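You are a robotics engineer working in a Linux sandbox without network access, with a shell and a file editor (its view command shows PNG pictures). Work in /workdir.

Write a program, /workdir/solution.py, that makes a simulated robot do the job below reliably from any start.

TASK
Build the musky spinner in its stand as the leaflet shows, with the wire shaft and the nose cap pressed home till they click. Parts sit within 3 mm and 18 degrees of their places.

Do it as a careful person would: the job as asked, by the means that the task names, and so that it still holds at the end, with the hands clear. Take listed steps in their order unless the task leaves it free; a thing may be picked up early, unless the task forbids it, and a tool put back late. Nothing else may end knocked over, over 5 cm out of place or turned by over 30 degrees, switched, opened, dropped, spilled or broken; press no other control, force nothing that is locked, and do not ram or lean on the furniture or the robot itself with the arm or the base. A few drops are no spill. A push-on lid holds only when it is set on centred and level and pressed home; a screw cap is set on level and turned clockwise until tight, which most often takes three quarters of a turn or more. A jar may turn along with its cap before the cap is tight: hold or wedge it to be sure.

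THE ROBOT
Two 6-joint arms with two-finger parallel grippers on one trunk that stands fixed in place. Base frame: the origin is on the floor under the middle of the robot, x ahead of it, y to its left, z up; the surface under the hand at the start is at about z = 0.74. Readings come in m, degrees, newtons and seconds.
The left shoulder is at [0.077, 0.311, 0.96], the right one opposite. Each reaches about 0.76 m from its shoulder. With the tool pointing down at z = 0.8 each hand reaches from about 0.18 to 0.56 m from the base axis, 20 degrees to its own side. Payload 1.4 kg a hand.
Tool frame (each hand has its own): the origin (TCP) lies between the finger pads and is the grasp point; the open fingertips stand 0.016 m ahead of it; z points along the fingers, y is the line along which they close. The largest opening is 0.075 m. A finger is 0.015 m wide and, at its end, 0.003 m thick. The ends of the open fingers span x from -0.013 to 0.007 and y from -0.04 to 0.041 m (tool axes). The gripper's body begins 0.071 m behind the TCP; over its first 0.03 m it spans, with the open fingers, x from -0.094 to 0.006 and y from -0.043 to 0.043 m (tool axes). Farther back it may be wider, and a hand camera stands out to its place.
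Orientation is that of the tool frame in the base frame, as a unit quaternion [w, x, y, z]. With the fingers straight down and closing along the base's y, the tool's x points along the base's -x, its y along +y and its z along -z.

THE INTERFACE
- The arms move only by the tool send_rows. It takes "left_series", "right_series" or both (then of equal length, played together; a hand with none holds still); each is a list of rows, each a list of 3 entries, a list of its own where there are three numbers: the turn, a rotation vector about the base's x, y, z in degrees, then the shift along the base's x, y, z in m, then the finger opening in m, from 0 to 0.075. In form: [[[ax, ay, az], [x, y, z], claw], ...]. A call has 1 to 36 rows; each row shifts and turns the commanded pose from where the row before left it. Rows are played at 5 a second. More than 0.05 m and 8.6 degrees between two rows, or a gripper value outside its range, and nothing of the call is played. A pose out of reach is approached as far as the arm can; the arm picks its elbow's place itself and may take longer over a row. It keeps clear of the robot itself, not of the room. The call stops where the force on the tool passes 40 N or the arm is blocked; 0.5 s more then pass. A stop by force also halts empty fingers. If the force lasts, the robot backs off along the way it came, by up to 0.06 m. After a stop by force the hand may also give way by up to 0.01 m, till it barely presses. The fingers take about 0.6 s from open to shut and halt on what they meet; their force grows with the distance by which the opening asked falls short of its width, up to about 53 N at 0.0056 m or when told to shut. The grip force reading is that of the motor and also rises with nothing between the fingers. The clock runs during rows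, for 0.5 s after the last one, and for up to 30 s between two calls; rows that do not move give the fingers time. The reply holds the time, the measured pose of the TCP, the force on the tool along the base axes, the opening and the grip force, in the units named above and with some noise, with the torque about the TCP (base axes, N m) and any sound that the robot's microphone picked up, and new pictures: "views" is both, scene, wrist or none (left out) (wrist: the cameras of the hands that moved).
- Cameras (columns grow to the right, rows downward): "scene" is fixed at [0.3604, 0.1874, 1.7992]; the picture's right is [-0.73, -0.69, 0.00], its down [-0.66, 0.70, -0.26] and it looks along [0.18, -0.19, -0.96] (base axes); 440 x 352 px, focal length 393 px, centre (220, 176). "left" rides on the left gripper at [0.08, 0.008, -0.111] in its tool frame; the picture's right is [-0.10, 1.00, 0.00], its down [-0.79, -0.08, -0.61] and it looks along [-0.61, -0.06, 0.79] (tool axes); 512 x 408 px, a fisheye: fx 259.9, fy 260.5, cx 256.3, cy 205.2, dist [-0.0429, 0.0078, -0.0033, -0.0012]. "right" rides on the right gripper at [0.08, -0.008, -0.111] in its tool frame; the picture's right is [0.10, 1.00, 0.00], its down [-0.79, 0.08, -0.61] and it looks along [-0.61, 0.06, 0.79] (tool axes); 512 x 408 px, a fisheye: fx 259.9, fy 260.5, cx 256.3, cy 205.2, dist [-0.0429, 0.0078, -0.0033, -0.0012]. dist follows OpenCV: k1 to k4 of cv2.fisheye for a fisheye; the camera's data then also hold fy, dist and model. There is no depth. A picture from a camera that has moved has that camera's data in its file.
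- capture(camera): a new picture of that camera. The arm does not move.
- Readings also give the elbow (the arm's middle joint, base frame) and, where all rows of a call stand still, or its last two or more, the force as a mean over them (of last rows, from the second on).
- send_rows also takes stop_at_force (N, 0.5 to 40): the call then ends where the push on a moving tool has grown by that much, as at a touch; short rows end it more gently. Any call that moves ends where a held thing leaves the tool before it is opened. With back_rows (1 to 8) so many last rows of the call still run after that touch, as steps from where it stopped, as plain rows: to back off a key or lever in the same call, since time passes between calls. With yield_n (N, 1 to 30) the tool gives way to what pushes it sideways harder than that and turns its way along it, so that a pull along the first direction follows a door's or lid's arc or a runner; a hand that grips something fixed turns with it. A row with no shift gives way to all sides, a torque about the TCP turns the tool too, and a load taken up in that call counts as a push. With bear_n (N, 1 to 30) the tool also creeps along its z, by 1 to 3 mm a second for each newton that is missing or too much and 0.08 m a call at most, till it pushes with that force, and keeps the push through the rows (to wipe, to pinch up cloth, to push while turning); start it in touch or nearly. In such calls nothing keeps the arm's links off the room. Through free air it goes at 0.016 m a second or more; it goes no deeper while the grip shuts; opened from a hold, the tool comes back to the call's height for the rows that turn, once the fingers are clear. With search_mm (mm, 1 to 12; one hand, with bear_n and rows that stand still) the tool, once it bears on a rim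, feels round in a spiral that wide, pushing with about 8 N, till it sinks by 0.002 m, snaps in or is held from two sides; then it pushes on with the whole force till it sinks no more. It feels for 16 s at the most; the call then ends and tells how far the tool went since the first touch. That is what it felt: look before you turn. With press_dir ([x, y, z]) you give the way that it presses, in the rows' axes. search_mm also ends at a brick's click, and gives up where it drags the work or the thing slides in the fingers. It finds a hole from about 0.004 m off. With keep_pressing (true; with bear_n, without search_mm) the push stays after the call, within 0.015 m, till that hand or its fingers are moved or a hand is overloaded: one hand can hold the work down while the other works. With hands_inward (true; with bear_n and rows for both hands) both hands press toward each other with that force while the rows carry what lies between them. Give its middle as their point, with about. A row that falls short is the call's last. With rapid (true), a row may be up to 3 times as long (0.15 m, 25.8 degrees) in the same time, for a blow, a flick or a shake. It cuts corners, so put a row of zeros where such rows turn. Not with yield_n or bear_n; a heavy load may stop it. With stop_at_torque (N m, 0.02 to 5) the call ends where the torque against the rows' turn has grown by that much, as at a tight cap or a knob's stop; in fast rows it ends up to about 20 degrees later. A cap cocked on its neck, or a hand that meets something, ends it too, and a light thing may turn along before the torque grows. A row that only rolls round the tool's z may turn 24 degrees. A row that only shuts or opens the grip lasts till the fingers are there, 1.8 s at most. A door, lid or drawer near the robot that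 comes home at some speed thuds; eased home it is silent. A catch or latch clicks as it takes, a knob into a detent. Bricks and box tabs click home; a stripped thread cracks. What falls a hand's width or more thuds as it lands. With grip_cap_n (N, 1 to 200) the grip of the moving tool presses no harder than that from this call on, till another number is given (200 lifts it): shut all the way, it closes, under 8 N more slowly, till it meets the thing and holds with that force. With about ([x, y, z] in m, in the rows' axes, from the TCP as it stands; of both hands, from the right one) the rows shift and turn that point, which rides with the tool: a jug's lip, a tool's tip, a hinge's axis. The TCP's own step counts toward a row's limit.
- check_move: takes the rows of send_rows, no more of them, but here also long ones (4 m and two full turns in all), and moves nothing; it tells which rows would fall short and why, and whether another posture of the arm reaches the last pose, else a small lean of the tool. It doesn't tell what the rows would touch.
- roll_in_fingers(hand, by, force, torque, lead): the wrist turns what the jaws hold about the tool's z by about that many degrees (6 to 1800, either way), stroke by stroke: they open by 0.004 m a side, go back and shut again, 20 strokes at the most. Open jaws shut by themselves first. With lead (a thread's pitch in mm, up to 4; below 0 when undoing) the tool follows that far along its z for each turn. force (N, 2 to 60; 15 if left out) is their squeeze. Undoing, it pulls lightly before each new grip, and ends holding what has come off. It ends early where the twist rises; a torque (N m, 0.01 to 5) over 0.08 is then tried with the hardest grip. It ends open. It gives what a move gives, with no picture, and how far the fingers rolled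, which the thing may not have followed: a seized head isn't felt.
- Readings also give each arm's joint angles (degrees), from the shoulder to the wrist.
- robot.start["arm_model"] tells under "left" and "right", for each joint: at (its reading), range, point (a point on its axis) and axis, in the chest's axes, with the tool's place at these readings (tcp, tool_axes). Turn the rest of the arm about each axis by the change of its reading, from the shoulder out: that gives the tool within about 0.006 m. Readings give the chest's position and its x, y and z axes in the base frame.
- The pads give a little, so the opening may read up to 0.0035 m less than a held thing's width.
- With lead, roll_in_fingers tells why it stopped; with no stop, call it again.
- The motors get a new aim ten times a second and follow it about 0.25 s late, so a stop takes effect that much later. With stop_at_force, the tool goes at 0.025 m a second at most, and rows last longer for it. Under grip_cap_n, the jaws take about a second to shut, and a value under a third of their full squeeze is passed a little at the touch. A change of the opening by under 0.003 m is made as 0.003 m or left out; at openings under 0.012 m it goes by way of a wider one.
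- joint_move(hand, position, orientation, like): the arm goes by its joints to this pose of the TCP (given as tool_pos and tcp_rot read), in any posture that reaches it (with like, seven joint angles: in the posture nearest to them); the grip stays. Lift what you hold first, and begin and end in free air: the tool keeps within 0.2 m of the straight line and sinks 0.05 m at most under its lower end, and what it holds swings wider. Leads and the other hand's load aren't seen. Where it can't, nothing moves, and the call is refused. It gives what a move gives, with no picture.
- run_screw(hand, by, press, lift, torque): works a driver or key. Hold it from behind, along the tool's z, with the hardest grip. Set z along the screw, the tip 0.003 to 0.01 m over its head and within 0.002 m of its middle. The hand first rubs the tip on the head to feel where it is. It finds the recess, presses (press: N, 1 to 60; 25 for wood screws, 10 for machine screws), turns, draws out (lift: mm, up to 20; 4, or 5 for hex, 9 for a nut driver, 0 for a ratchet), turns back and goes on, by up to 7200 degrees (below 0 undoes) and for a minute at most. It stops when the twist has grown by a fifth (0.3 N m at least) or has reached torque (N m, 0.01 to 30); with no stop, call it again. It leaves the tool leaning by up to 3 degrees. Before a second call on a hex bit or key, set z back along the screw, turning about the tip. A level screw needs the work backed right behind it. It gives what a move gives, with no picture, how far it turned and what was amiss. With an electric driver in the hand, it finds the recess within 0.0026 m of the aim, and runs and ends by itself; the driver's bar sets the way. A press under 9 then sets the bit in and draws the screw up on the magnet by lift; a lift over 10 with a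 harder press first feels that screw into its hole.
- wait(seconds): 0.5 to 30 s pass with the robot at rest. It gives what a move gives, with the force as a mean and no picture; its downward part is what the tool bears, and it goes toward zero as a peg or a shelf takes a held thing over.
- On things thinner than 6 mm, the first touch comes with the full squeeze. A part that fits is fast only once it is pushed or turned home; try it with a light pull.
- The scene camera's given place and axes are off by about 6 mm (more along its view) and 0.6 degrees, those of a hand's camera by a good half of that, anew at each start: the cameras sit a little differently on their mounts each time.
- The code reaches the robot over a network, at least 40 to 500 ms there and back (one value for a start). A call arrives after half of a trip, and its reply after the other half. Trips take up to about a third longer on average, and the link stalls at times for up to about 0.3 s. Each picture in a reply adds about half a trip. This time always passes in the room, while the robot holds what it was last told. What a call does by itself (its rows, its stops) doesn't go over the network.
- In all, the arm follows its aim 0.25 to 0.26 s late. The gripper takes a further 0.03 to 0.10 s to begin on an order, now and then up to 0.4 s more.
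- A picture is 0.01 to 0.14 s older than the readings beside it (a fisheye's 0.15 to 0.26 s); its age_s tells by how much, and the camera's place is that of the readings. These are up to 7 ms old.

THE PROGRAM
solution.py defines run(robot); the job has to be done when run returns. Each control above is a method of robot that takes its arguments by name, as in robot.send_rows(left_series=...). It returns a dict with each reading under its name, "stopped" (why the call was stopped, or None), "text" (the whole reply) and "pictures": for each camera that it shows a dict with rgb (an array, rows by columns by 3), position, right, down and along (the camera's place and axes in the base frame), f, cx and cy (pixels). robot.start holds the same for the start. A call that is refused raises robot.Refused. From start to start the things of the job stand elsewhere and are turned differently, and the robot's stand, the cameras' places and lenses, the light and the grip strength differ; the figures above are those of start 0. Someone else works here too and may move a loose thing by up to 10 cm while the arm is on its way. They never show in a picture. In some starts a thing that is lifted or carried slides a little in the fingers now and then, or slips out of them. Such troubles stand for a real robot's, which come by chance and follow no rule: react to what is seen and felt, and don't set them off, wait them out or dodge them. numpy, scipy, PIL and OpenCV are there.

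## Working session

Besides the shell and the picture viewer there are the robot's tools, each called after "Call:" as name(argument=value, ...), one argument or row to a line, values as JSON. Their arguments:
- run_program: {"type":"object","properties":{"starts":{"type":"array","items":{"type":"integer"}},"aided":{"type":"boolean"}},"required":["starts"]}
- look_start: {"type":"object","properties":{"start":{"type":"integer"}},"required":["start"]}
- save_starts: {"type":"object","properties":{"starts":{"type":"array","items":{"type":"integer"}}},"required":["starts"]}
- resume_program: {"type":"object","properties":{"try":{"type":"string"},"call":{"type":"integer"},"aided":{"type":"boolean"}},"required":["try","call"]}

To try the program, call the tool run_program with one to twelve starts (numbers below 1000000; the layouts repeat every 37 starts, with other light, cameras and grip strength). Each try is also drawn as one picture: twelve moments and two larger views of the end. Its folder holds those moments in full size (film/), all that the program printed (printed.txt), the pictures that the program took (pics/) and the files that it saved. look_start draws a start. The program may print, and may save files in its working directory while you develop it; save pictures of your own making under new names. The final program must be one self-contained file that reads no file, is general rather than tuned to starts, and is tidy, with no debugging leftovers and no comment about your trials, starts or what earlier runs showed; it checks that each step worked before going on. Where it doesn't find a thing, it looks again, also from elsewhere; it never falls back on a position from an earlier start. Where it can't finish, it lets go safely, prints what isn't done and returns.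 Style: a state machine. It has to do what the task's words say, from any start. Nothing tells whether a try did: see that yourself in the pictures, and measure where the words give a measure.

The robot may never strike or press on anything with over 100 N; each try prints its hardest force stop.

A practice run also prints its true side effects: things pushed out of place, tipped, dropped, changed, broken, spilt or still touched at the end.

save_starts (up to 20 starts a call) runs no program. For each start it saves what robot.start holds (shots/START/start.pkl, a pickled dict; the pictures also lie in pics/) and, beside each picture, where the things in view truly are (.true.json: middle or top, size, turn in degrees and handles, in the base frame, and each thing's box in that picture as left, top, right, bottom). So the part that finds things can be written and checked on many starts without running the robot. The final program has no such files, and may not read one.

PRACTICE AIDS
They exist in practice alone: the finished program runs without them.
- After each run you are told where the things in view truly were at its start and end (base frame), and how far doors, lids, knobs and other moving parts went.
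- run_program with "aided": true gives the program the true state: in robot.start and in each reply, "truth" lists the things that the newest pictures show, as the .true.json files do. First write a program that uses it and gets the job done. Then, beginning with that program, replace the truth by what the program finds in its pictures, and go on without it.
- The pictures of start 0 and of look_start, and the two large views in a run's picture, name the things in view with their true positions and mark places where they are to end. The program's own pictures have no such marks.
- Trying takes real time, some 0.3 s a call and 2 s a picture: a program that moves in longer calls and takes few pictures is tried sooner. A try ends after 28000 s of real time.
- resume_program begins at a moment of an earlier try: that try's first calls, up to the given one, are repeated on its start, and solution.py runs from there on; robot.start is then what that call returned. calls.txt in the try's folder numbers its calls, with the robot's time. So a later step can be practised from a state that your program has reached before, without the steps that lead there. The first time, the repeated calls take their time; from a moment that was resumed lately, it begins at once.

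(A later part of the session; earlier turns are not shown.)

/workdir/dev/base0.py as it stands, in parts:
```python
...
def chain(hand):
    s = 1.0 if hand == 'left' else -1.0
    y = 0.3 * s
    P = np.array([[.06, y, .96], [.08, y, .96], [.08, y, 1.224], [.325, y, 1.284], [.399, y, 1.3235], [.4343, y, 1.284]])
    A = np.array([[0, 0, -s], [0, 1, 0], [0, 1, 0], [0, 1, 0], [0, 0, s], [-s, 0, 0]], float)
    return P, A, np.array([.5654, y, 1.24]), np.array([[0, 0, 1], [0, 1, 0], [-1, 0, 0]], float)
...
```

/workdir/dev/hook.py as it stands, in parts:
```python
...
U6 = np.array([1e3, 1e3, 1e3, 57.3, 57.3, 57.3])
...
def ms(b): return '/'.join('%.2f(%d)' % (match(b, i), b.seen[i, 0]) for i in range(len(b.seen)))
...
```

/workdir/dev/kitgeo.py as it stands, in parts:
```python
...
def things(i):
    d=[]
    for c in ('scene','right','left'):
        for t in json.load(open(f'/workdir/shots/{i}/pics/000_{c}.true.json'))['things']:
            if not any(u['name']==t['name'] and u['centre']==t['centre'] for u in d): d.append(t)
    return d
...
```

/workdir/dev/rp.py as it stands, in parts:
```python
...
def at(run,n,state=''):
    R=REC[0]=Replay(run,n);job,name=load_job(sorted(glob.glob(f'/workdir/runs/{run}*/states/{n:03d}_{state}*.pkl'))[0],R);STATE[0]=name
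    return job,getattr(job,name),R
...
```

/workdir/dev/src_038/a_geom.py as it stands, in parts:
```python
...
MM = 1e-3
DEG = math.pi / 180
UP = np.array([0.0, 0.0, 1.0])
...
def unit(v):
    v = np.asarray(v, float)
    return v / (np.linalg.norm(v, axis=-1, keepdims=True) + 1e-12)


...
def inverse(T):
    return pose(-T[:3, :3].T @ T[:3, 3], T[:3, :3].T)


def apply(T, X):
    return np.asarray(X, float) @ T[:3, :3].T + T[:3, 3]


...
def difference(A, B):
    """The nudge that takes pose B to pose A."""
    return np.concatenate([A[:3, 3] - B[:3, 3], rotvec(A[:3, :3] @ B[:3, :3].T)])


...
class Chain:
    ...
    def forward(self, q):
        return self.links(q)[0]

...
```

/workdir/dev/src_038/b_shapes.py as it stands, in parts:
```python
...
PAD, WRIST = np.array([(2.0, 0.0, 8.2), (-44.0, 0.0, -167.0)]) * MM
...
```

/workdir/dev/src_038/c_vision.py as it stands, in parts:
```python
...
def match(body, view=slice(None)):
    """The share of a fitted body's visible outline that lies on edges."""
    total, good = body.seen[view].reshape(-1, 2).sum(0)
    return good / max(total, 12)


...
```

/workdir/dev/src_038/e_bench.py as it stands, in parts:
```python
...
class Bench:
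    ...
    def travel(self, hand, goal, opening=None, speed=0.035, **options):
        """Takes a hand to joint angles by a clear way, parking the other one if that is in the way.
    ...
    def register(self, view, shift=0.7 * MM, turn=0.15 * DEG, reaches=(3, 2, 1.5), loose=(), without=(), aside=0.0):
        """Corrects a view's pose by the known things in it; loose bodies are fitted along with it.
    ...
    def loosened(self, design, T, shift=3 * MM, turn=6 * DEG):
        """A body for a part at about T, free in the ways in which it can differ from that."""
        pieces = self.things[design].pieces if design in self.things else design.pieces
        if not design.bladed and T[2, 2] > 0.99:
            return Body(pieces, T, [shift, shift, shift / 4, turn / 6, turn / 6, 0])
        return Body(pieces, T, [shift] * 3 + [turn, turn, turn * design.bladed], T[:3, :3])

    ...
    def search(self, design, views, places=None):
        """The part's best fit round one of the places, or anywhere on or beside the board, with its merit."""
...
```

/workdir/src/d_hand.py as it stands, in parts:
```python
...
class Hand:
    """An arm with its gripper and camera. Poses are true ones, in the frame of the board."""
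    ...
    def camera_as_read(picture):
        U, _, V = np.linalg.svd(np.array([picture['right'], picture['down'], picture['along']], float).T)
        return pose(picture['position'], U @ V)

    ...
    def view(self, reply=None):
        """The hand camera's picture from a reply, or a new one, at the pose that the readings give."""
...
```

```bash
cd /workdir; cat src/e_bench.py
```

```text
# ---------------------------------------------------------------- what is where

# Places to look at, mirrored for the right hand, and from how many sides.
ON_BOARD = ((-0.09, 0.19, 1), (0.09, 0.22, 2), (0.11, 0.03, 2), (-0.07, 0.03, 1))
OFF_BOARD = ((-0.2, 0.08, 2), (-0.17, 0.26, 1), (0.0, 0.3, 2), (0.19, 0.25, 2), (0.2, 0.08, 2))
PARKED = np.radians([-12, -5, 100, 50, 90, 0])
# The tilt of a spoon that lies on the face of one blade.
ON_FACE = 118


def coloured(view, colour):
    """Which pixels have that colour; None for the greys, which only their outlines tell from the ground."""
    r, g, b = cv2.split(view.image + 6)
    tests = {'red': lambda: (r > 2 * g) & (r > 1.8 * b) & (g < 1.45 * b) & (r > 40),
             'green': lambda: (g > 1.3 * r) & (g > 1.5 * b) & (g > 35),
             'purple': lambda: (b > 1.5 * g) & (r > 1.15 * g) & (b > 35),
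             'orange': lambda: (r > 1.55 * g) & (g > 1.45 * b) & (r > 40),
             'brass': lambda: (r > 1.05 * g) & (r < 1.55 * g) & (g > 1.7 * b) & (r > 40)}
    return tests[colour]() if colour in tests else None


def colour_spots(view):
    """Directions, in the camera's frame, of the red, green and purple spots of a picture."""
    spots = {}
    for colour in ('red', 'green', 'purple'):
        _, _, stats, centres = cv2.connectedComponentsWithStats(coloured(view, colour).astype(np.uint8))
        spots[colour] = np.vstack([view.directions(centres[1:][stats[1:, 4] >= 8]), [0, 0, -1]])
    return spots


def spot_misses(view, camera):
    """For each coloured part of the kit: how far the nearest spot of its colour is from where it should show."""
    misses = []
    for design in (GREEN, FIRST_RED, SECOND_RED, BULLET, SHAFT):
        away = view.spots[design.pieces[0].colour] - unit(apply(inverse(camera), design.seat + UP * design.height / 2))
        misses.append(away[np.argmin((away * away).sum(1))])
    return np.array(misses)


def tilted(yaw, tilt, spin):
    """A part's turn, from angles in degrees: spun about its bore, tilted, and then turned about the vertical."""
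    return yawed(yaw * DEG) @ rot([tilt * DEG, 0, 0]) @ yawed(spin * DEG)


def resting(design, place, R):
    """The pose of a part that rests, turned like that, with the middle of its coloured portion over a place."""
    middle = R @ design.mark.mean(0) * [1, 1, 0]
    return pose(np.append(place[:2], float(ground(place)) - (design.points @ R[2]).min()) - middle, R)


def ways_to_rest(design, R):
    """How a part that is turned like R may be laid on level ground, each way with a cost.

    That is the nearest of its rests; a spoon that lies on its face had better be rolled onto its edges."""
    def aligned(L):
        M = R @ L.T
        return yawed(math.atan2(M[1, 0] - M[0, 1], M[0, 0] + M[1, 1])) @ L

    def nearest(rests):
        turns = [aligned(tilted(0, tilt, spin)) for tilt, spin in rests]
        return max(turns, key=lambda L: np.sum(L * R))

    level = nearest(itertools.product(design.rests, range(0, 360, 180 if design.bladed else 5)))
    face = nearest([(ON_FACE, 90), (ON_FACE, 270)])
    if design.bladed and np.sum(face * R) > np.sum(level * R):
        return [(0, nearest([(max(design.rests), spin)])) for spin in (0, 180)] + [(2, face)]
    return [(0, level)]


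def settled(design, T):
    """The pose of a lying spoon, made exact if it is nearly that in which it rests on level ground."""
    level = ways_to_rest(design, T[:3, :3])[0][1]
    if np.linalg.norm(rotvec(level @ T[:3, :3].T)) < 8 * DEG and not np.ptp(ground(apply(T, design.points))):
        return resting(design, middle_of(design, T), level)
    return T


def spoon_poses(design, views, place, count=6):
    """Different poses of a spoon round a place, lying in any way, that lay the rims of its blades on edges.

    Many poses are drawn at random; in each round the best are kept and improved by ever smaller changes."""
    random, maps, centre = np.random.default_rng(0), [EdgeMap(v, place) for v in views], design.mark.mean(0)
    rims = np.vstack([blade.points[:32:2] for blade in design.pieces[1:]]) - centre
    hull = np.vstack([rims, design.pieces[0].points[::8] - centre])
    R = Rotation.from_quat(random.normal(size=(30000, 4))).as_matrix()[:, None]
    p = place + random.normal(size=(30000, 1, 3)) * 0.011
    for keep, width, step in ((900, 5, 3), (500, 4, 2.5), (300, 3, 2), (200, 3, 1.5), (120, 2, 1.2), (80, 2, 0.8),
                              (50, 1, 0.6), (50, 1, 0.4)):
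        X = p[:, :, None] + hull @ R.swapaxes(2, 3)
        sunk = (ground(X) - X[..., 2]).max(2)
        lift = (sunk if p.shape[1] == 1 else np.maximum(0, sunk - 1.5 * MM))[..., None] * UP
        p, loops = p + lift, (X + lift[:, :, None])[:, :, :len(rims)].reshape(*sunk.shape, 2, -1, 3)
        for edges in maps:
            edges.widen(width)
        blades = sum(edges.score(loops) for edges in maps)
        score = blades.sum(2) + blades.min(2)
        rows = np.argsort(-score.max(1))[:keep]
        R, p = R[rows, score.argmax(1)[rows]], p[rows, score.argmax(1)[rows]]
        change = random.normal(size=(keep, 9000 // keep, 6)) * step * np.repeat([0.7 * MM, 2.5 * DEG], 3)
        change[:, 0] = 0
        turns = Rotation.from_rotvec(change[..., 3:].reshape(-1, 3)).as_matrix().reshape(keep, -1, 3, 3)
        R, p = turns @ R[:, None], p[:, None] + change[..., :3]
    poses = []
    for turn, middle in zip(R[:, 0], p[:, 0]):
        T = pose(middle - turn @ centre, turn)
        if all(np.linalg.norm(T[:3, 3] - P[:3, 3]) > 5 * MM or abs(T[:3, 0] @ P[:3, 0]) < 0.97 for P in poses):
            poses.append(T)
    return poses[:count]


def middle_of(design, T):
    return apply(T, design.mark.mean(0))


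def merit(design, body):
    """How far a fit is to be believed: its match, less a little for an unsteady pose or a place by the leaflet."""
    R = body.T[:3, :3]
    steady = min(abs(angle_between(R[:, 2], UP) / DEG - tilt) for tilt in design.rests + (ON_FACE,)) < 12
    return match(body) - 0.08 * (not steady) - 0.2 * (middle_of(design, body.T)[0] > 0.21)


def skin_of(pieces, T):
    return apply(T, np.vstack([piece.skin for piece in pieces]))


class Bench:
    """The two hands and all that they know of the things on the table."""

    def __init__(self, robot):
        self.robot = robot
        self.hands = [Hand(robot, 'left'), Hand(robot, 'right')]
        self.things = {d: Body(d.pieces, pose(d.seat)) for d in LEAFLET if d.seat is not None}
        self.pegs = Body(PEGS, pose())
        self.missing = dict.fromkeys([STAND, SKIRT, LARGE_SPOON, SMALL_SPOON])
        self.views, self.doubts = [], collections.Counter()

    def other(self, hand):
        return self.hands[hand is self.hands[0]]

    def place(self, design, T):
        """Notes where a thing is; the stand stays upright and keeps what is built on it."""
        if design is STAND:
            T = pose([*T[:2, 3], float(ground(T[:3, 3]))])
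        elif design.bladed and T[2, 2] < 0.7:
            T = settled(design, T)
        self.things[design] = Body(self.things[design].pieces if design in self.things else design.pieces, T)
        self.missing.pop(design, None)

    def lose(self, design, near):
        """Notes that a thing has to be looked for, and where to begin."""
        self.missing[design] = np.array([near[0], near[1], 0.01])
        if design is not STAND:
            self.things.pop(design, None)

    def recognises(self, design, body, share):
        """Whether about that share of a fitted outline lies on edges. Less is asked after each time that it did not."""
        enough = match(body) > share * design.contrast * 0.88 ** self.doubts[design]
        self.doubts[design] += not enough
        return enough

    def scenery(self, *without):
        """The known things as bodies that stay where they are in a fit; only those on their pegs count in it."""
        return [self.pegs] + [Body(b.pieces, b.T, weight=self.seated(d)) for d, b in self.things.items()
                              if d not in without]

    def seated(self, design):
        return design.seat is not None and np.linalg.norm(self.things[design].p - design.seat) < 2 * MM

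    def obstacles(self, *without):
        return np.vstack([skin_of(b.pieces, b.T) for b in self.scenery(*without)])

    def room(self, hand, opening=None, without=(), alone=False, careful=False, cargo=True, extra=()):
        """careful: keep above all loose things, as some of them have not been found yet."""
        points, other = np.vstack([self.obstacles(*without), *extra]), None if alone else self.other(hand)
        if other:
            points = np.vstack([points, other.cloud()])
            if other.held:
                points = np.vstack([points, skin_of(other.held.pieces, other.T @ other.held.T)])
        load = skin_of(hand.held.pieces, hand.held.T) if hand.held and cargo else None
        return Room(hand, points, hand.opening if opening is None else opening, load, 0.065 if careful else -1.0, other)

    def travel(self, hand, goal, opening=None, speed=0.035, **options):
        """Takes a hand to joint angles by a clear way, parking the other one if that is in the way.

        The fingers narrow to the opening before the way, or widen to it after."""
        hand.drift, pause = pose(), []
        if opening is not None and opening < hand.claw:
            hand.claw, pause = opening, [hand.q]
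        for attempt in range(3):
            room = self.room(hand, hand.claw or hand.opening, careful=bool(self.missing))
            way = room.route(goal, thorough=attempt > 0) if room.of_arm(goal) > 2 * MM else None
            if way and (attempt or hand.allowed(way)):
                with contextlib.suppress(NoWay):
                    return hand.follow(pause + way, speed, opening=opening, **options)
                pause = []
            if not self.park(self.other(hand)) and self.park(hand):
                self.park(self.other(hand))
        raise NoWay(f'no clear way for the {hand.name} hand')

    def park(self, hand):
        """Takes a hand up to its own side, and tells whether there was a way."""
        hand.drift = pose()
        if np.abs(hand.q - PARKED).max() < 5 * DEG:
            return True
        way = self.room(hand).route(PARKED, thorough=True)
        if way and hand.allowed(way):
            hand.follow(way, 0.035)
            return True
        return False

    # -- finding the board and the errors of the arms

    def first_look(self):
        """Pictures from poses that are high and near enough to be safe before anything is known."""
        self.views = []

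        def go(hand, x, y, z, heading, pitch, roll, **options):
            s = hand.side
            q = hand.chain.solve(pose([x, 0.05 + s * y, z], tool_axes(s * heading * DEG, pitch * DEG, s * roll * DEG)))
            return hand.follow([q], 0.04, hold=2, **options)

        for hand in self.hands:
            for pitch in (65, 78, 50):
                go(hand, 0.37, 0.3 - 0.05 * hand.side, 1.05, 0, pitch, 0)
                if hand.find_mount():
                    break
            else:
                raise Trouble(f'the {hand.name} camera does not show the fingers clearly')
        for hand in self.hands:
            for spot in ((.34, .26, .93, -40, 28, 18), (.29, .2, 1.0, -15, 3, 0), (.37, .07, .93, -12, 22, -22),
                         (.28, .03, .95, -40, 10, 0), (.35, .16, .99, 15, 12, 22), (.36, .22, .92, -5, 15, -20)):
                self.views.append(hand.view(go(hand, *spot, picture=True)))
            go(hand, 0.27, 0.38, 1.02, 0, 20, 0)

    def find_board(self):
        """Places the board, and with it both arms, by the kit's coloured parts."""
        for view in self.views:
            view.spots = colour_spots(view)

        def support(shift):
            misses = np.vstack([spot_misses(v, shifted(v.T, -shift)) for v in self.views])
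            return np.exp(-0.5 * (misses ** 2).sum(1) / 0.07 ** 2).sum()

        origin = max(grid(0.24, 0.03) + [0.48, 0.05, 0.749], key=support)
        for hand in self.hands:
            hand.frame, hand.errors = pose(-origin), Hand.USUAL.copy()
            views = [v for v in self.views if v.hand is hand]

            def misses(errors):
                return np.vstack([spot_misses(v, hand.tool_at(v.q, v.play, errors) @ hand.mount) for v in views])

            for width in (0.09, 0.05, 0.025, 0.012):
                weight = 3 / width / (1 + (misses(hand.errors) ** 2).sum(1, keepdims=True) / width ** 2)
                hand.calibrate(lambda errors: (misses(errors) * weight).ravel(), 2)
            if (np.linalg.norm(misses(hand.errors), axis=1) < 0.015).sum() < 2 * len(views):
                raise Trouble('the kit is not in sight')

    def landmarks(self, eye, *without):
        return self.scenery(*without) + [Body(board_edges(eye), pose(), weight=0.3)]

    def register(self, view, shift=0.7 * MM, turn=0.15 * DEG, reaches=(3, 2, 1.5), loose=(), without=(), aside=0.0):
        """Corrects a view's pose by the known things in it; loose bodies are fitted along with it.

        aside: so far round its pose the view is first tried."""
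        hand = view.hand
        view.tool = hand.tool_at(view.q, view.play)
        view.T = view.tool @ hand.mount
        view.own[0].T = view.tool
        known = self.landmarks(view.p, *without)
        fans = [grid(aside, 0.6 * MM) @ view.T[:3, :3].T] if aside else []
        if hand.shortfall(view.q) > 2 * MM:
            joints = hand.bones(view.q)[0]
            fans.insert(0, np.outer(np.arange(-2 * MM, 1.3 * hand.shortfall(view.q), MM), unit(joints[2] - joints[0])))
        for offsets in fans:
            score = sweep([view], [b for b in known if b.weight] + list(loose), offsets)
            view.T = shifted(view.T, -offsets[np.argmax(score * (1 - 4 * np.linalg.norm(offsets, axis=1)))])
            view.own[0].T = view.T @ inverse(hand.mount)
        view.loosen([shift] * 3 + [turn] * 3)
        fit([view], known + list(loose), reaches)
        view.own[0].T = view.T @ inverse(hand.mount)
        view.matched = sum(b.seen[0, 1] for b in known[:-1])
        view.covariance = view.basis @ np.linalg.inv(view.information) @ view.basis.T
        view.loosen([0] * 6)
        return view

    def refine_arms(self, reaches):
        """Fits the arms' errors to the outlines of the kit in all pictures so far."""
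        for hand in self.hands:
            views = [self.register(v, 4 * MM, 1 * DEG, reaches) for v in self.views if v.hand is hand]
            views = [v for v in views if v.matched > 40]
            if len(views) < 4:
                raise Trouble('the kit does not show clearly')
            floor = np.diag([0.4 * MM] * 3 + [0.07 * DEG] * 3) ** 2
            roots = [np.linalg.cholesky(np.linalg.inv(4 * v.covariance + floor)).T for v in views]
            hand.calibrate(lambda errors: np.concatenate([
                root @ difference(hand.tool_at(v.q, v.play, errors) @ hand.mount, v.T)
                for v, root in zip(views, roots)]))
        for view in self.views:
            self.register(view)

    # -- looking

    def vantages(self, point, hands, seen_from=(), distances=(0.2, 0.26, 0.34), elevations=(50, 35, 65), dip=20,
                 without=()):
        """Hands and their joint angles for a clear view of a point, from a side not yet used; the best first.

        dip: how far under the camera's axis the point is to show."""
        options = []
        for hand, turn, (i, distance), (j, elevation) in itertools.product(
                hands, range(-90, 91, 15), enumerate(distances), enumerate(elevations)):
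            heading = hand.bearing(point) + turn * DEG
            sight = yawed(heading) @ [math.cos(elevation * DEG), 0, -math.sin(elevation * DEG)]
            apart = [angle_between(sight, s) / DEG for s in seen_from]
            sameness = max([0] + [max(60 - a, 2 * (a - 75)) for a in apart])
            options.append((abs(turn) / 60 + 0.6 * i + 0.3 * j + sameness / 12 + 4 * hand.span(point), len(options),
                            hand, heading, sight, distance, elevation))
        rooms = {hand: self.room(hand, WIDE, alone=True, careful=bool(self.missing)) for hand in hands}
        solids = self.obstacles(*without) - point
        for _, _, hand, heading, sight, distance, elevation in sorted(options):
            along = -solids @ sight
            if ((along > 0.02) & (np.linalg.norm(solids + along[:, None] * sight, axis=1) < 0.008)).sum() > 3:
                continue
            R = tool_axes(heading, (53 + dip - elevation) * DEG)
            q = hand.solve(pose(point - distance * sight - R @ hand.mount[:3, 3], R))
            if q is not None and q[2] > 32 * DEG and rooms[hand].of_arm(q) > 0.015:
                yield hand, q

    def look_at(self, point, count=2, hands=None, **options):
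        """Registered views of a point from different sides."""
        views, hands = [], hands or [hand for hand in self.hands if not hand.held]
        for _ in range(count):
            vantages = self.vantages(point, hands, [unit(point - v.p) for v in views], **options)
            for hand, q in itertools.islice(vantages, 0, 9, 3):
                with contextlib.suppress(NoWay):
                    view = hand.view(self.travel(hand, q, WIDE, picture=True))
                    views.append(self.register(view, without=options.get('without', ())))
                    break
        return views

    def scan(self, spots):
        """Views of these places of both halves of the table, so many of each."""
        views = []
        for side, (x, y, count) in itertools.product(self.hands, spots):
            views += self.look_at(np.array([x, y * side.side, 0.01]), count, None if side.held else [side],
                                  distances=(0.24, 0.3, 0.38))
        return views

    def board_in(self, views):
        """The board's pose in these views, and by how much it matches better there than where it was."""
        edges = [piece for eye in ((1, 1, 0), (-1, -1, 0)) for piece in board_edges(np.array(eye))[:2]]
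        pieces = PEGS + edges + board_edges(np.zeros(3))[4:]
        others, offsets, guesses = [Body(b.pieces, b.T, weight=0) for b in self.scenery()[1:]], grid(0.04, 0.002), []
        for yaw in np.radians(np.arange(-6, 6.5, 0.75)):
            score = sweep(views, [Body(pieces, pose(R=yawed(yaw)))], offsets, others)
            guesses.append((score.max(), pose(offsets[score.argmax()], yawed(yaw))))
        boards = [Body(pieces, T, [3 * MM, 3 * MM, 0, 0, 0, 1 * DEG]) for T in (pose(), max(guesses, key=first)[1])]
        for board in boards:
            fit(views, [board] + others, (4, 3))
            fit([copy.copy(v).loosen([0.7 * MM] * 3 + [0.15 * DEG] * 3) for v in views], [board] + others, (3, 2, 1.5))
        return boards[1].T, match(boards[1]) - match(boards[0])

    def follow_board(self):
        """Looks whether the board has been pushed; if so, the frame of the work goes along with it."""
        views = self.scan([(0.07, 0.19, 1), (-0.06, 0.16, 1)])
        for view in views:
            view.T = view.tool @ view.hand.mount
            view.own[0].T = view.tool
        T, gain = self.board_in(views)
        if gain > 0.1:
            self.views = []
            for hand in self.hands:
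                hand.frame = inverse(T) @ hand.frame

    # -- finding a part

    def evidence(self, design, view):
        """Per pixel: how much it looks like the part, and whether it shows anything but known things."""
        like = coloured(view, design.colour)
        free = np.ones(view.image.shape[:2], np.uint8)
        for body in self.scenery(design) + view.own:
            for piece in body.pieces:
                o = Outline(view, body, piece, 5.0)
                if len(o.X):
                    corners = np.round(o.polygon).astype(np.int32)
                    cv2.polylines(free, [corners], False, 0, 8)
                    if piece.kind == 'solid':
                        cv2.fillPoly(free, [corners], 0)
        if like is None:
            smooth = cv2.GaussianBlur(view.image, (0, 0), 0.6)
            slope = np.linalg.norm(np.dstack([cv2.Sobel(smooth, -1, i, 1 - i, scale=0.25) for i in (0, 1)]), axis=2)
            like = np.clip(slope / (view.grain + 0.035 * smooth.mean(2)) - 0.8, 0, 1)
            for corners in (RIM, RIM + UP * TABLE):
                cv2.polylines(free, [view.trace(corners)], True, 0, 6)
            cv2.polylines(free, [view.trace(LABEL)], True, 0, 6)
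            cv2.fillPoly(free, [view.trace(LABEL)], 0)
            free *= cv2.fillPoly(np.zeros_like(free), [view.trace(FIELD)], 1)
        return np.dstack([like * free, free]).astype(np.float32)

    def likely_places(self, design, views, count):
        """Places where the views agree that there is something like the part."""
        step = 3 * MM
        X = np.stack(np.meshgrid(np.arange(-0.18, 0.23, step), np.arange(-0.3, 0.295, step), [0.0], indexing='ij'),
                     -1)[:, :, 0]
        size = np.ptp(design.mark, axis=0)
        heights = [0.03, 0.05] if design is STAND else np.array([0.3, 0.7]) * size.min()
        total = np.zeros(X.shape[:2] + (len(heights), 2))
        for view in views:
            image = self.evidence(design, view)
            for k, height in enumerate(heights):
                X[..., 2] = ground(X) + height
                uv = view.project(X)
                nearness = np.minimum(1, 0.25 / np.linalg.norm(X - view.p, axis=2)) ** 2
                total[:, :, k] += view.sample(uv, image) * (view.inside(uv, 8) * nearness)[..., None]
        score = ((total[..., 0] / (total[..., 1] + 0.1 * len(views) + 1e-6)) ** 2).sum(2)
        score = cv2.GaussianBlur(score, (0, 0), size.max() / 5 / step)
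        places = []
        for _ in range(count):
            places.append(X.reshape(-1, 3)[score.argmax()].copy())
            score[np.linalg.norm((X - places[-1])[..., :2], axis=2) < 0.03] = -1
        return places

    def loosened(self, design, T, shift=3 * MM, turn=6 * DEG):
        """A body for a part at about T, free in the ways in which it can differ from that."""
        pieces = self.things[design].pieces if design in self.things else design.pieces
        if not design.bladed and T[2, 2] > 0.99:
            return Body(pieces, T, [shift, shift, shift / 4, turn / 6, turn / 6, 0])
        return Body(pieces, T, [shift] * 3 + [turn, turn, turn * design.bladed], T[:3, :3])

    def best_views(self, views, point, count):
        """The views that show a point best, from different sides."""
        def worth(view):
            ray = unit(apply(inverse(view.T), [point]))
            hidden = any(np.isfinite(o.meets(ray)[0]) for o in view.own_outlines())
            return (view.inside(view.project(point), 12) and not hidden) / np.linalg.norm(point - view.p)

        worths, chosen = {v: worth(v) for v in views}, []
        while len(chosen) < count and worths and max(worths.values()) > 0:
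            chosen.append(max(worths, key=worths.get))
            for v in worths:
                worths[v] *= min(1, angle_between(point - v.p, point - chosen[-1].p) / (40 * DEG))
            del worths[chosen[-1]]
        return chosen

    def guesses(self, design, views, place, others):
        """Poses of a part round a place that are worth fitting."""
        if design.bladed:
            return spoon_poses(design, views, place)
        offsets, guesses = grid(0.024, 0.002), []
        if design.seat is not None and np.linalg.norm((design.seat - place)[:2]) < 0.025:
            guesses.append((1.0, pose(design.seat)))
        for tilt in design.rests:
            for yaw in range(0, 360, 3 if design is SHAFT else 12) if tilt else [0]:
                T = resting(design, place, tilted(yaw, tilt, 0))
                score = sweep(views[:3], [Body(design.pieces, T)], offsets, others)
                guesses.append((score.max(), shifted(T, offsets[score.argmax()])))
        return [T for _, T in sorted(guesses, key=first)[-3:]]

    def identify(self, design, views, place):
        """The part's best fit round a place, with its merit."""
        views, best = self.best_views(views, place, 4), (0.0, None)
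        others = [Body([p for p in b.pieces if np.linalg.norm(apply(b.T, p.points.mean(0)) - place) < 0.15],
                       b.T, weight=0) for b in self.scenery(design)]
        for T in self.guesses(design, views, place, others) if views else []:
            body = self.loosened(design, T, 4 * MM, 8 * DEG)
            fit(views, [body] + others, (4, 3))
            fit([copy.copy(v).loosen([0.5 * MM] * 3 + [0.1 * DEG] * 3) for v in views], [body] + others, (3, 2, 1.5))
            best = max(best, (merit(design, body), body), key=first)
        return best

    def search(self, design, views, places=None):
        """The part's best fit round one of the places, or anywhere on or beside the board, with its merit."""
        best = (0.0, None)
        for place in places or self.likely_places(design, views, 5):
            best = max(best, self.identify(design, views, place), key=first)
            if best[0] > 0.65:
                return best
        if best[1]:
            best = max(best, self.identify(design, views, middle_of(design, best[1].T)), key=first)
        return best

    def locate(self, design):
        """Looks for a missing thing: round its last place, then all over the board, then beside it."""
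        if self.missing[design] is not None:
            self.views += self.look_at(self.missing[design], distances=(0.3, 0.26, 0.36), without=[design])
        for spots, needed in (((), 0.48), (ON_BOARD, 0.48), (OFF_BOARD, 0.38)):
            self.views += self.scan(spots)
            quality, body = self.search(design, self.views)
            if 0.25 < quality < 0.7:
                self.views += self.look_at(middle_of(design, body.T), without=[design])
                quality, body = self.search(design, self.views)
            if quality > needed:
                return self.place(design, body.T)
        self.views = []
        raise Trouble(f'the {design.name} is nowhere to be seen')

    def measure(self, design):
        """Places a loose thing exactly, by two close views."""
        T = self.things[design].T
        views = self.look_at(middle_of(design, T), distances=(0.17, 0.21, 0.26, 0.34), without=[design])
        body = self.loosened(design, T, 2 * MM, 5 * DEG)
        others = [Body(b.pieces, b.T, weight=0) for b in self.scenery(design)]
        fit(views, [body] + others, (5, 3))
        fit([copy.copy(v).loosen([0.4 * MM] * 3 + [0.08 * DEG] * 3) for v in views], [body] + others, (3, 2, 1.5))
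        if match(body) < 0.65:
            body = max((match(body), body), self.search(design, views, [middle_of(design, T)]), key=first)[1]
        if not self.recognises(design, body, 0.54):
            self.lose(design, T[:3, 3])
            raise Trouble(f'the {design.name} is not where it was')
        self.place(design, body.T)
```

```bash
cd /workdir
cat > dev/q40.py <<'EOF'
from rp import *
# replay of picks with differing priors
for arg in sys.argv[1:]:
    run,n=arg.split(':');n=int(n)
    job,state,R=at(run,n,'fetch');b=job.bench;h=job.grasp.hand;d=job.part
    nom=inverse(h.chain.forward(Hand(R,h.name).q))@h.camera_as_read(R.start['pictures'][h.name])
    print(arg,d.name,h.name,'mount-nominal (tool axes)',difference(h.mount,nom)*U6)
    job.hand=h
    reply=b.travel(h,job.grasp.q,job.grasp.opening,picture=True)
    for sh,tu in ((1,.2),(2,.4),(4,.8),(8,1.5)):
        part=b.loosened(d,b.things[d].T,.7*MM,1.5*DEG)
        STATE[0]=''
        v=b.register(h.view(reply),sh*MM,tu*DEG,(4,3,2,1.5),[part],[d],0)
        v0=v.tool@h.mount
        pc=apply(inverse(v.T),part.p);pc0=apply(inverse(v0),d.seat)
        s=unit(pc0)
        sd=np.sqrt(unit(part.p-v.p)@v.covariance[:3,:3]@unit(part.p-v.p))
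        print('  prior',sh,'matched',int(v.matched),'view',difference(v.T,v0)*U6,'part',ms(part),'depth change %.2f sd %.2f'%((pc-pc0)@s*1e3,sd*1e3),'dist %.0f'%(np.linalg.norm(pc)*1e3))
EOF
cd dev; python3 q40.py 040_start75:223 040_start75:541 040_start75:509 040_start75:125 040_start75:185 2>&1 | grep -v TEXT
```

```text
040_start75:223 first red bead left mount-nominal (tool axes) [ 1.71  2.25 -1.81 -0.15 -0.03  0.03]
  prior 1 matched 153 view [-1.18 -0.22  0.35 -0.05  0.01 -0.12] part 0.72(25) depth change 0.69 sd 0.45 dist 176
  prior 2 matched 153 view [-1.27 -0.07  0.49 -0.03  0.02 -0.13] part 0.72(25) depth change 0.91 sd 0.51 dist 176
  prior 4 matched 153 view [-1.32  0.03  0.58 -0.02  0.03 -0.14] part 0.72(25) depth change 1.04 sd 0.53 dist 176
  prior 8 matched 154 view [-1.35  0.06  0.61 -0.01  0.04 -0.15] part 0.72(25) depth change 1.09 sd 0.54 dist 176
040_start75:541 green bead left mount-nominal (tool axes) [ 1.71  2.25 -1.81 -0.15 -0.03  0.03]
  prior 1 matched 174 view [-1.15 -0.71  0.58 -0.03  0.03 -0.12] part 0.80(25) depth change 0.27 sd 0.43 dist 176
  prior 2 matched 176 view [-1.4  -0.57  0.84  0.01  0.07 -0.14] part 0.84(25) depth change 0.60 sd 0.44 dist 177
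  prior 4 matched 177 view [-1.46 -0.52  0.92  0.03  0.07 -0.15] part 0.88(25) depth change 0.71 sd 0.45 dist 177
  prior 8 matched 178 view [-1.5  -0.48  0.97  0.04  0.08 -0.15] part 0.88(25) depth change 0.79 sd 0.45 dist 177
040_start75:509 brass body left mount-nominal (tool axes) [ 1.71  2.25 -1.81 -0.15 -0.03  0.03]
  prior 1 matched 135 view [-0.63  0.14  0.6   0.04  0.1  -0.1 ] part 0.67(43) depth change 0.70 sd 0.41 dist 175
  prior 2 matched 139 view [-0.97  0.49  0.86 -0.02  0.15 -0.18] part 0.66(43) depth change 0.97 sd 0.43 dist 175
  prior 4 matched 138 view [-1.02  0.59  1.02 -0.04  0.18 -0.2 ] part 0.71(43) depth change 1.02 sd 0.44 dist 175
  prior 8 matched 139 view [-1.02  0.63  1.08 -0.06  0.2  -0.21] part 0.71(43) depth change 1.03 sd 0.44 dist 175
040_start75:125 skirt left mount-nominal (tool axes) [ 1.71  2.25 -1.81 -0.15 -0.03  0.03]
Traceback (most recent call last):
  File "/workdir/dev/q40.py", line 15, in <module>
    pc=apply(inverse(v.T),part.p);pc0=apply(inverse(v0),d.seat)
                                      ~~~~~^^^^^^^^^^^^^^^^^^^^
  File "sol", line 64, in apply
ValueError: matmul: Input operand 0 does not have enough dimensions (has 0, gufunc core with signature (n?,k),(k,m?)->(n?,m?) requires 1)
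```

```bash
cd /workdir; cat > dev/q41.py <<'EOF'
import glob,re,sys,collections
rows=[]
for f in sorted(glob.glob('/workdir/runs/0[34]*_start*/log.txt')):
    run=f.split('/')[-2]
    if run[:3] not in ('033','034','038','039','040'): continue
    cur=None
    for l in open(f):
        m=re.match(r'\[(\d+)\].* fetch (.*bead) (left|right) lean (\d+).*q \[(.*)\]',l)
        if m: cur=dict(run=run,n=m[1],part=m[2],hand=m[3],lean=m[4],q=m[5].split(),on=[],stir=0,thr=0,held='',chk='');rows.append(cur);continue
        if re.match(r'\[(\d+)\].* fetch ',l): cur=None
        if cur is None: continue
        m=re.search(r'\] held (\S+) \[(.*?)\].*opening (\S+)',l)
        if m: cur['held']=m[1];cur['op']=m[3]
        m=re.search(r'is_on offset \[\s*(\S+)\s+(\S+)\s*\] tug (\S+)',l)
        if m: cur['on'].append((float(m[1]),float(m[3])))
        cur['stir']+='STIR' in l
        cur['thr']+=bool(re.match(r'\[\d+\].* thread',l))
        if '] check' in l: cur['chk']='None' not in l
print(len(rows),collections.Counter((r['hand'],r['thr']) for r in rows))
import numpy as np
for hand in ('left','right'):
    a=np.array([r['on'][-1] for r in rows if r['hand']==hand and r['on'] and r['chk']])
    print(hand,len(a),'aside pct',np.percentile(a[:,0],[10,50,75,90,97,100]),'tug',np.percentile(a[:,1],[0,10,50,90,97,100]))
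for r in rows:
    if r['thr']!=1 or r['stir'] or not r['chk'] or (r['on'] and r['on'][-1][0]>2): print(r['run'],r['n'],r['part'],r['hand'],r['lean'],' '.join(r['q']),r['held'],r.get('op'),'thr',r['thr'],'stir',r['stir'],r['on'],r['chk'])
EOF
python3 dev/q41.py
```

```text
239 Counter({('right', 1): 177, ('left', 1): 55, ('right', 2): 4, ('left', 0): 1, ('left', 5): 1, ('right', 15): 1})
left 54 aside pct [0.334  0.85   1.4175 1.774  2.0666 2.26  ] tug [2.5  2.83 3.2  3.5  3.7  5.8 ]
right 181 aside pct [0.3   0.78  1.22  1.57  1.918 2.53 ] tug [2.5 2.8 3.1 3.4 3.6 5.3]
033_start27 223 first red bead right 50 47. 25. 137. -31. 96. 7. 1.00(19) 12.4 thr 1 stir 1 [(0.49, 3.2)] True
033_start65 194 first red bead right 50 53. 23. 136. -28. 115. 26. 1.00(19) 11.7 thr 2 stir 1 [(1.39, 3.5)] True
033_start65 413 white bead right 50 38. 29. 128. -31. 89. 1. 0.95(19) 12.5 thr 1 stir 1 [(1.2, 3.2)] True
033_start68 209 first red bead left 50 38. 18. 143. -21. 52. -37. 0.35(20) 12.5 thr 0 stir 0 [] 
033_start68 231 first red bead left 66 2. 44. 96. 41. 65. 83. 0.83(18) 12.2 thr 5 stir 3 [(3.96, 3.5), (2.48, 6.5), (2.26, 5.8)] True
033_start71 280 green bead right 50 25. 17. 148. -32. 115. 26. 1.00(17) 12.3 thr 2 stir 0 [(1.58, 3.3), (0.93, 2.9)] True
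033_start71 437 white bead right 50 13. 29. 128. -27. 69. -17. 0.94(18) 12.3 thr 1 stir 1 [(0.81, 2.5)] True
034_start41 476 second red bead right 50 27. 31. 125. -25. 103. 13. 0.68(19) 12.0 thr 1 stir 1 [(0.45, 3.3)] True
034_start49 256 green bead right 50 47. 21. 139. -21. 123. 32. 0.95(20) 12.5 thr 2 stir 0 [(1.28, 3.5), (0.74, 2.8)] True
034_start56 224 first red bead right 50 42. 25. 136. -22. 113. 23. 0.95(22) 12.5 thr 1 stir 1 [(2.53, 3.6)] True
034_start56 297 green bead right 50 38. 22. 139. -15. 124. 36. 1.00(18) 12.2 thr 1 stir 1 [(1.3, 2.8)] True
034_start56 438 second red bead right 50 25. 29. 131. -24. 101. 11. 0.80(21) 12.5 thr 1 stir 1 [(1.22, 3.0)] True
038_start43 399 second red bead right 50 38. 27. 131. -27. 111. 18. 0.89(19) 12.2 thr 1 stir 1 [(1.6, 2.9)] True
038_start45 222 first red bead right 50 45. 28. 130. -22. 109. 22. 0.95(20) 11.6 thr 1 stir 0 [(2.23, 3.3)] True
038_start45 397 white bead right 50 35. 35. 118. -20. 94. 8. 0.79(19) 12.0 thr 1 stir 1 [(0.07, 3.2)] True
038_start47 276 green bead left 50 53. 32. 123. -27. 85. -4. 0.58(17) 11.8 thr 1 stir 1 [(1.23, 3.3)] True
038_start52 420 second red bead right 50 39. 24. 136. -32. 105. 16. 0.95(19) 11.7 thr 1 stir 1 [(0.69, 3.0)] True
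039_start16 281 green bead right 50 1. 19. 144. -28. 69. -18. 0.90(20) 11.7 thr 2 stir 1 [(1.07, 3.0)] True
039_start60 371 white bead right 50 42. 28. 133. -28. 92. -2. 1.00(17) 12.2 thr 1 stir 1 [(0.79, 3.5)] True
039_start61 193 first red bead right 50 48. 25. 136. -30. 103. 12. 1.00(18) 12.1 thr 1 stir 1 [(0.35, 3.2)] True
039_start61 441 second red bead right 50 37. 28. 130. -25. 111. 18. 0.95(20) 12.5 thr 1 stir 1 [(0.89, 3.1)] True
039_start64 411 white bead right 50 38. 32. 124. -26. 89. 2. 0.89(19) 12.4 thr 1 stir 1 [(1.01, 3.3)] True
039_start67 388 second red bead right 50 37. 21. 143. -34. 101. 15. 0.88(16) 11.5 thr 1 stir 1 [(1.23, 3.2)] True
039_start69 407 second red bead left 50 50. 31. 126. -27. 90. 6. 0.75(24) 12.5 thr 1 stir 0 [(2.22, 2.8)] True
040_start108 598 white bead right 50 13. 29. 128. -28. 69. -16. 0.86(22) 12.6 thr 1 stir 0 [(2.13, 3.1)] True
040_start127 426 second red bead right 50 15. 29. 129. -26. 110. 19. 0.60(20) 12.2 thr 1 stir 1 [(0.97, 2.9)] True
040_start75 223 first red bead left 50 51. 36. 116. -19. 89. -0. 0.45(20) 12.6 thr 1 stir 0 [(2.8, 3.9)] False
040_start75 273 first red bead right 50 26. 27. 138. -34. 71. -17. 1.00(18) 12.0 thr 15 stir 14 [(4.09, 3.7), (1.83, -6.2), (3.95, 4.7), (3.48, 3.9)] 
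040_start75 475 first red bead right 90 13. 56. 65. 58. 85. 87. 0.95(19) 11.8 thr 1 stir 0 [(2.14, 5.3)] True
040_start75 541 green bead left 50 56. 44. 100. -11. 94. 4. 0.67(21) 12.6 thr 1 stir 1 [(4.15, 4.2)] False
040_start77 389 second red bead right 50 39. 26. 133. -30. 105. 13. 0.61(18) 11.5 thr 1 stir 1 [(0.3, 2.8)] True
040_start85 186 first red bead right 50 49. 24. 139. -31. 104. 10. 1.00(17) 12.1 thr 1 stir 1 [(2.05, 3.5)] True
040_start99 386 white bead right 50 42. 20. 145. -37. 82. -5. 0.79(22) 12.6 thr 1 stir 1 [(1.2, 3.1)] True
```

```bash
cd /workdir/dev; cat q30.py; cat ../src/f_plan.py | sed -n 1,140p
```

```text
import pickle,sys,numpy as np
np.set_printoptions(precision=1,suppress=True,linewidth=200)
for a in sys.argv[1:]:
    run,h,lo,hi=a.split(':');f=open(f'/workdir/runs/{run}/rec.pkl','rb');print('==',a);last=None
    while True:
        try: name,kw,r=pickle.load(f)
        except EOFError: break
        if int(lo)<=r['n']<=int(hi) and h+'_tool_pos' in r and name!='check_move':
            p=np.array(r[h+'_tool_pos'])*1e3;rows=kw.get(h+'_series',[])
            cmd=np.sum([x[1] for x in rows],0)*1e3 if rows else 0
            print(r['n'],name[:4],len(rows),'cmd',cmd,'moved',p-last if last is not None else p,'F',r[h+'_wrist_force'],np.delete(r[h+'_joint angles'],2),[l[:60] for l in r['text'].split('\n') if 'reach' in l or 'stopp' in l]);last=p


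# ---------------------------------------------------------------- how to hold a part and where to put it

STANDOFF, LIFT, EASE = 30 * MM, 36 * MM, 4 * MM
MOST_ATTEMPTS = 12
TANG = 18.5 * MM
TIP = STAND.height + WIRE_LENGTH


def seat_height(design):
    """The height of a part's foot over the stand's foot, once it is built in."""
    if design is NOSE:
        return TIP - 10.5 * MM
    return STAND.height + sum(d.height for d in LEAFLET[:LEAFLET.index(design)])


def entry_height(design):
    """The height of a part's foot when it begins to enter."""
    return STAND.height + TANG if design is SHAFT else TIP


def hover_height(design):
    """The height of a part's foot at which all of it is well above what it goes onto."""
    return (STAND.height if design is SHAFT else TIP) - design.points[:, 2].min() + 16 * MM


def release_height(design, held):
    """How far down a part can be carried before the wire's tip comes near the palm."""
    seat = seat_height(design) + (0 if design in PRESSED else 2.5 * MM)
    along = np.arange(0, TIP - seat, 2 * MM)
    near = PALM.distance(apply(held, along[:, None] * UP)) < 6 * MM
    return TIP - along[near.argmax()] if near.any() and design is not SHAFT else seat


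class Grasp:
    """A way for one hand to take a part: the tool's axes R, and the point of the part that the pads meet.

    normal: that of the blade, if one is pinched. held: the part's pose in the tool's frame once it is gripped.
    The planner sets q, the joint angles just short of it, its cost, and whether it is at the limit of reach."""

    def __init__(self, hand, R, part, point, width, normal=None):
        self.hand, self.point, self.width, self.normal = hand, point, width, normal
        self.opening = width + (13 if normal is None else 17) * MM
        T = pose(apply(part, point) - R @ PAD, R)
        tips = apply(T, [(x, y * (self.opening / 2 + 0.002), 0.0137) for x in (-0.0045, 0.007) for y in (-1, 1)])
        self.short = max(0, (ground(tips) + 0.8 * MM - tips[:, 2]).max() / -R[2, 2])
        self.T = backed(T, self.short)
        self.approach = inverse(part) @ self.T
        self.held = self.closed(inverse(self.approach))
        self.q = self.cost = self.at_limit = None

    def closed(self, held):
        """Where the closing fingers take a part that lies like this between them."""
        point, R = apply(held, self.point), np.eye(3)
        if self.normal is not None:
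            normal = held[:3, :3] @ self.normal
            R = turn_onto(normal * np.sign(normal[1]), [0, 1, 0])
        return pose(point * [1, 0, 1], R) @ pose(-point) @ held


def body_grasps(hand, design, part, rolls):
    """Grasps across a part's bore, each with a cost."""
    for azimuth, (rank, lean), roll in itertools.product(range(0, 360, 10), enumerate(design.leans), rolls):
        R = part[:3, :3] @ tool_axes(azimuth * DEG, lean * DEG, roll * DEG)
        if R[2, 2] < -0.42 and abs(R[2, 1]) < 0.4:
            cost = 3 * abs(R[2, 1]) + (0.25 * rank if part[2, 2] > 0.7 else abs(lean - 85) / 30)
            yield cost, Grasp(hand, R, part, UP * design.pinch_height, design.width)


def blade_grasps(hand, design, part):
    """Grasps of a blade of a lying spoon by its faces, each with a cost. A flat, rolled hand reaches farthest."""
    pitches, rolls, shifts = (0, 15, 28, 38, 46, 52, 58), (*range(-45, 46, 15), 180), (0, -0.007, 0.007)
    if hand.span(part[:3, 3]) > 0.66:
        pitches, rolls, shifts = (38, 46, 52, 58, 64, 70), range(-90, 91, 10), shifts + (-0.011, 0.011)
    for blade in design.pieces[1:]:
        middle = blade.points.mean(0)
        along, _, normal = np.linalg.svd(blade.points - middle)[2]
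        heading = yaw_of(part[:3, :3] @ normal)
        for turn, pitch, roll in itertools.product(range(0, 360, 15), pitches, rolls):
            R = tool_axes(heading + turn * DEG, pitch * DEG, roll * DEG)
            askew = math.acos(min(1, abs(R[:, 1] @ part[:3, :3] @ normal))) / DEG
            if askew < 42 and (roll < 180 or pitch < 40) and (pitch or not roll):
                for shift in shifts:
                    yield (1 + (askew / 15) ** 2 + abs(shift) / 0.01 + pitch / 60,
                           Grasp(hand, R, part, middle + shift * along + 2 * MM * part[2, :3], 1.5 * MM, normal))


class Planner:
    """Chooses grasps and places that the arms can reach without touching anything."""

    def __init__(self, bench):
        self.bench = bench
        self.spoon_yaw, self.used, self.attempts = None, [], []

    def note_attempt(self, design, grasp):
        self.attempts.append((design, grasp.T))
        if sum(d is design for d, _ in self.attempts) > MOST_ATTEMPTS:
            raise Trouble(f'the {design.name} has been taken up too often')

    def repeats(self, design, grasp):
        """How often much the same grasp has been tried."""
        return sum(d is design and np.linalg.norm(difference(T, grasp.T) / np.repeat([0.015, 0.5], 3)) < 1
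                   for d, T in self.attempts)

    def grasps(self, design, part, suits=None):
        """Clear grasps of a part at that pose, the best first.

        suits gives a further cost for building the part in, or None; without it any grasp will do."""
        options = []
        for hand in self.bench.hands:
            if hand.span(part[:3, 3]) < 0.78:
                options += body_grasps(hand, design, part, (0,) if suits else (0, 180))
                if not suits and design.bladed and part[2, 2] < 0.7:
                    options += blade_grasps(hand, design, part)
        queue = []
        for k, (cost, grasp) in enumerate(options):
            if grasp.short < 2.6 * MM and grasp.hand.span(apply(grasp.T, WRIST)) < 0.63:
                repeats = self.repeats(design, grasp)
                if repeats < 2 or not suits:
                    heapq.heappush(queue, (cost + 2 * repeats, k, grasp))
        itself = [skin_of(self.bench.things[design].pieces, part)]

        @functools.cache
        def rooms(hand, opening, width):
            return (self.bench.room(hand, opening, [design], alone=True, extra=itself),
                    self.bench.room(hand, width + 4 * MM, [design], alone=True))

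        while queue:
            cost, k, grasp = heapq.heappop(queue)
            if grasp.cost is not None:
                yield grasp
                continue
            reached = grasp.q is not None
            if reached:
                further = suits(grasp) if suits else 0
            else:
                further = self.reach(grasp, *rooms(grasp.hand, grasp.opening, grasp.width))
            if further is not None:
                grasp.cost = cost + further if reached else None
```

```bash
cd /workdir/dev; cat > q42.py <<'EOF'
from rp import *
VERBOSE=True
import builtins
ims=[]
for arg in sys.argv[1:]:
    run,n=arg.split(':');n=int(n)
    job,state,R=at(run,n,'fetch');h=job.grasp.hand
    print(arg,job.part.name,h.name,'planned centre in tool',apply(job.grasp.held,UP*.006)*1e3)
    _g=Hand.glide
    def g(h,T,*a,**k):
        r=_g(h,T,*a,**k);print('   ',R.n,'miss',(apply(h.T,PAD)-apply(T,PAD))*1e3,'F',h.force,'op %.1f'%(h.opening*1e3));return r
    Hand.glide=g
    state()
    Hand.glide=_g
    print('   held centre in tool',apply(h.held.T,UP*.006)*1e3)
EOF
python3 q42.py 040_start75:223 040_start75:541 040_start75:273 2>&1 | grep -v TEXT
```

```text
040_start75:223 first red bead left planned centre in tool [2.38 0.   8.52]
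   [226] register 153 [-1.18 -0.22  0.35] part 0.72(25) [0.18 0.01 0.02]
   [226] register 152 [-1.3  -0.43  0.42] part 0.72(25) [ 0.15 -0.02  0.03]
    227 miss [-1.13 -0.74 -0.12] F [-1.   0.7  1.1] op 27.2
    228 miss [-0.38 -0.06  0.25] F [-0.6  1.2  0.6] op 27.2
    229 miss [ 0.49 -1.35 -0.02] F [-2.4  2.6  2.4] op 27.2
    230 miss [ 0.51 -1.37  0.42] F [-0.7  0.6 -0.5] op 27.2
    231 miss [-0.03 -1.27 -0.17] F [ 1.3 -0.6 -0.3] op 27.2
    234 miss [-0.43 -0.37  0.29] F [ 1.6 -0.9 -1.4] op 12.6
    235 miss [-0.52  0.94 -1.55] F [-0.1 -0.2 -0.5] op 12.6
   [235] held 0.45(20) [-0.62  0.02 -0.42  0.    0.   -0.  ] opening 12.6
   held centre in tool [2.24 0.02 7.26]
040_start75:541 green bead left planned centre in tool [2.38 0.   8.52]
   [544] register 174 [-1.15 -0.71  0.58] part 0.80(25) [-0.05 -0.05  0.  ]
   [544] register 176 [-1.39 -0.75  0.74] part 0.80(25) [-0.09 -0.1   0.01]
    545 miss [0.29 0.13 0.87] F [-1.8 -0.2  0.7] op 26.5
    546 miss [1.33 0.71 0.6 ] F [-2.1  1.5  1.8] op 26.5
    547 miss [0.89 0.81 0.73] F [-1.5  1.6 -0.3] op 26.5
    548 miss [1.66 0.35 0.21] F [-0.1  0.4  0.9] op 26.5
    549 miss [ 0.98  0.15 -0.2 ] F [-2.4  3.5  0.8] op 26.5
    552 miss [ 0.57 -1.74  0.67] F [-0.3  1.2 -0.1] op 12.6
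    553 miss [-1.58  0.73 -1.85] F [ 0.1  0.2 -0.3] op 12.6
   [553] held 0.67(21) [ 0.72  0.    0.48  0.   -0.   -0.  ] opening 12.6
   held centre in tool [ 3.28 -0.    8.49]
040_start75:273 first red bead right planned centre in tool [ 2.38  0.   10.68]
   [275] register 394 [0.65 0.31 0.24] part 0.88(26) [0.09 0.08 0.01]
   [275] register 394 [0.65 0.31 0.24] part 0.88(26) [0.09 0.08 0.01]
    276 miss [0.76 1.14 0.19] F [-2.7 -0.8  1.6] op 26.5
    277 miss [-0.44 -0.54 -0.61] F [ 1.2 -0.1 -0.7] op 26.5
    278 miss [ 0.74 -0.7  -0.28] F [-3.  -1.7  1.3] op 26.5
    279 miss [0.01 0.49 0.32] F [ 0.3 -0.6  0.7] op 26.5
    282 miss [ 0.83  0.27 -0.25] F [ 0.7  0.3 -1. ] op 12.0
    283 miss [-0.89 -0.59 -1.9 ] F [-0.1  0.  -0.9] op 12.0
   [283] held 1.00(18) [-0.14  0.01 -0.09 -0.   -0.    0.  ] opening 12.0
   held centre in tool [ 2.73  0.01 10.51]
```

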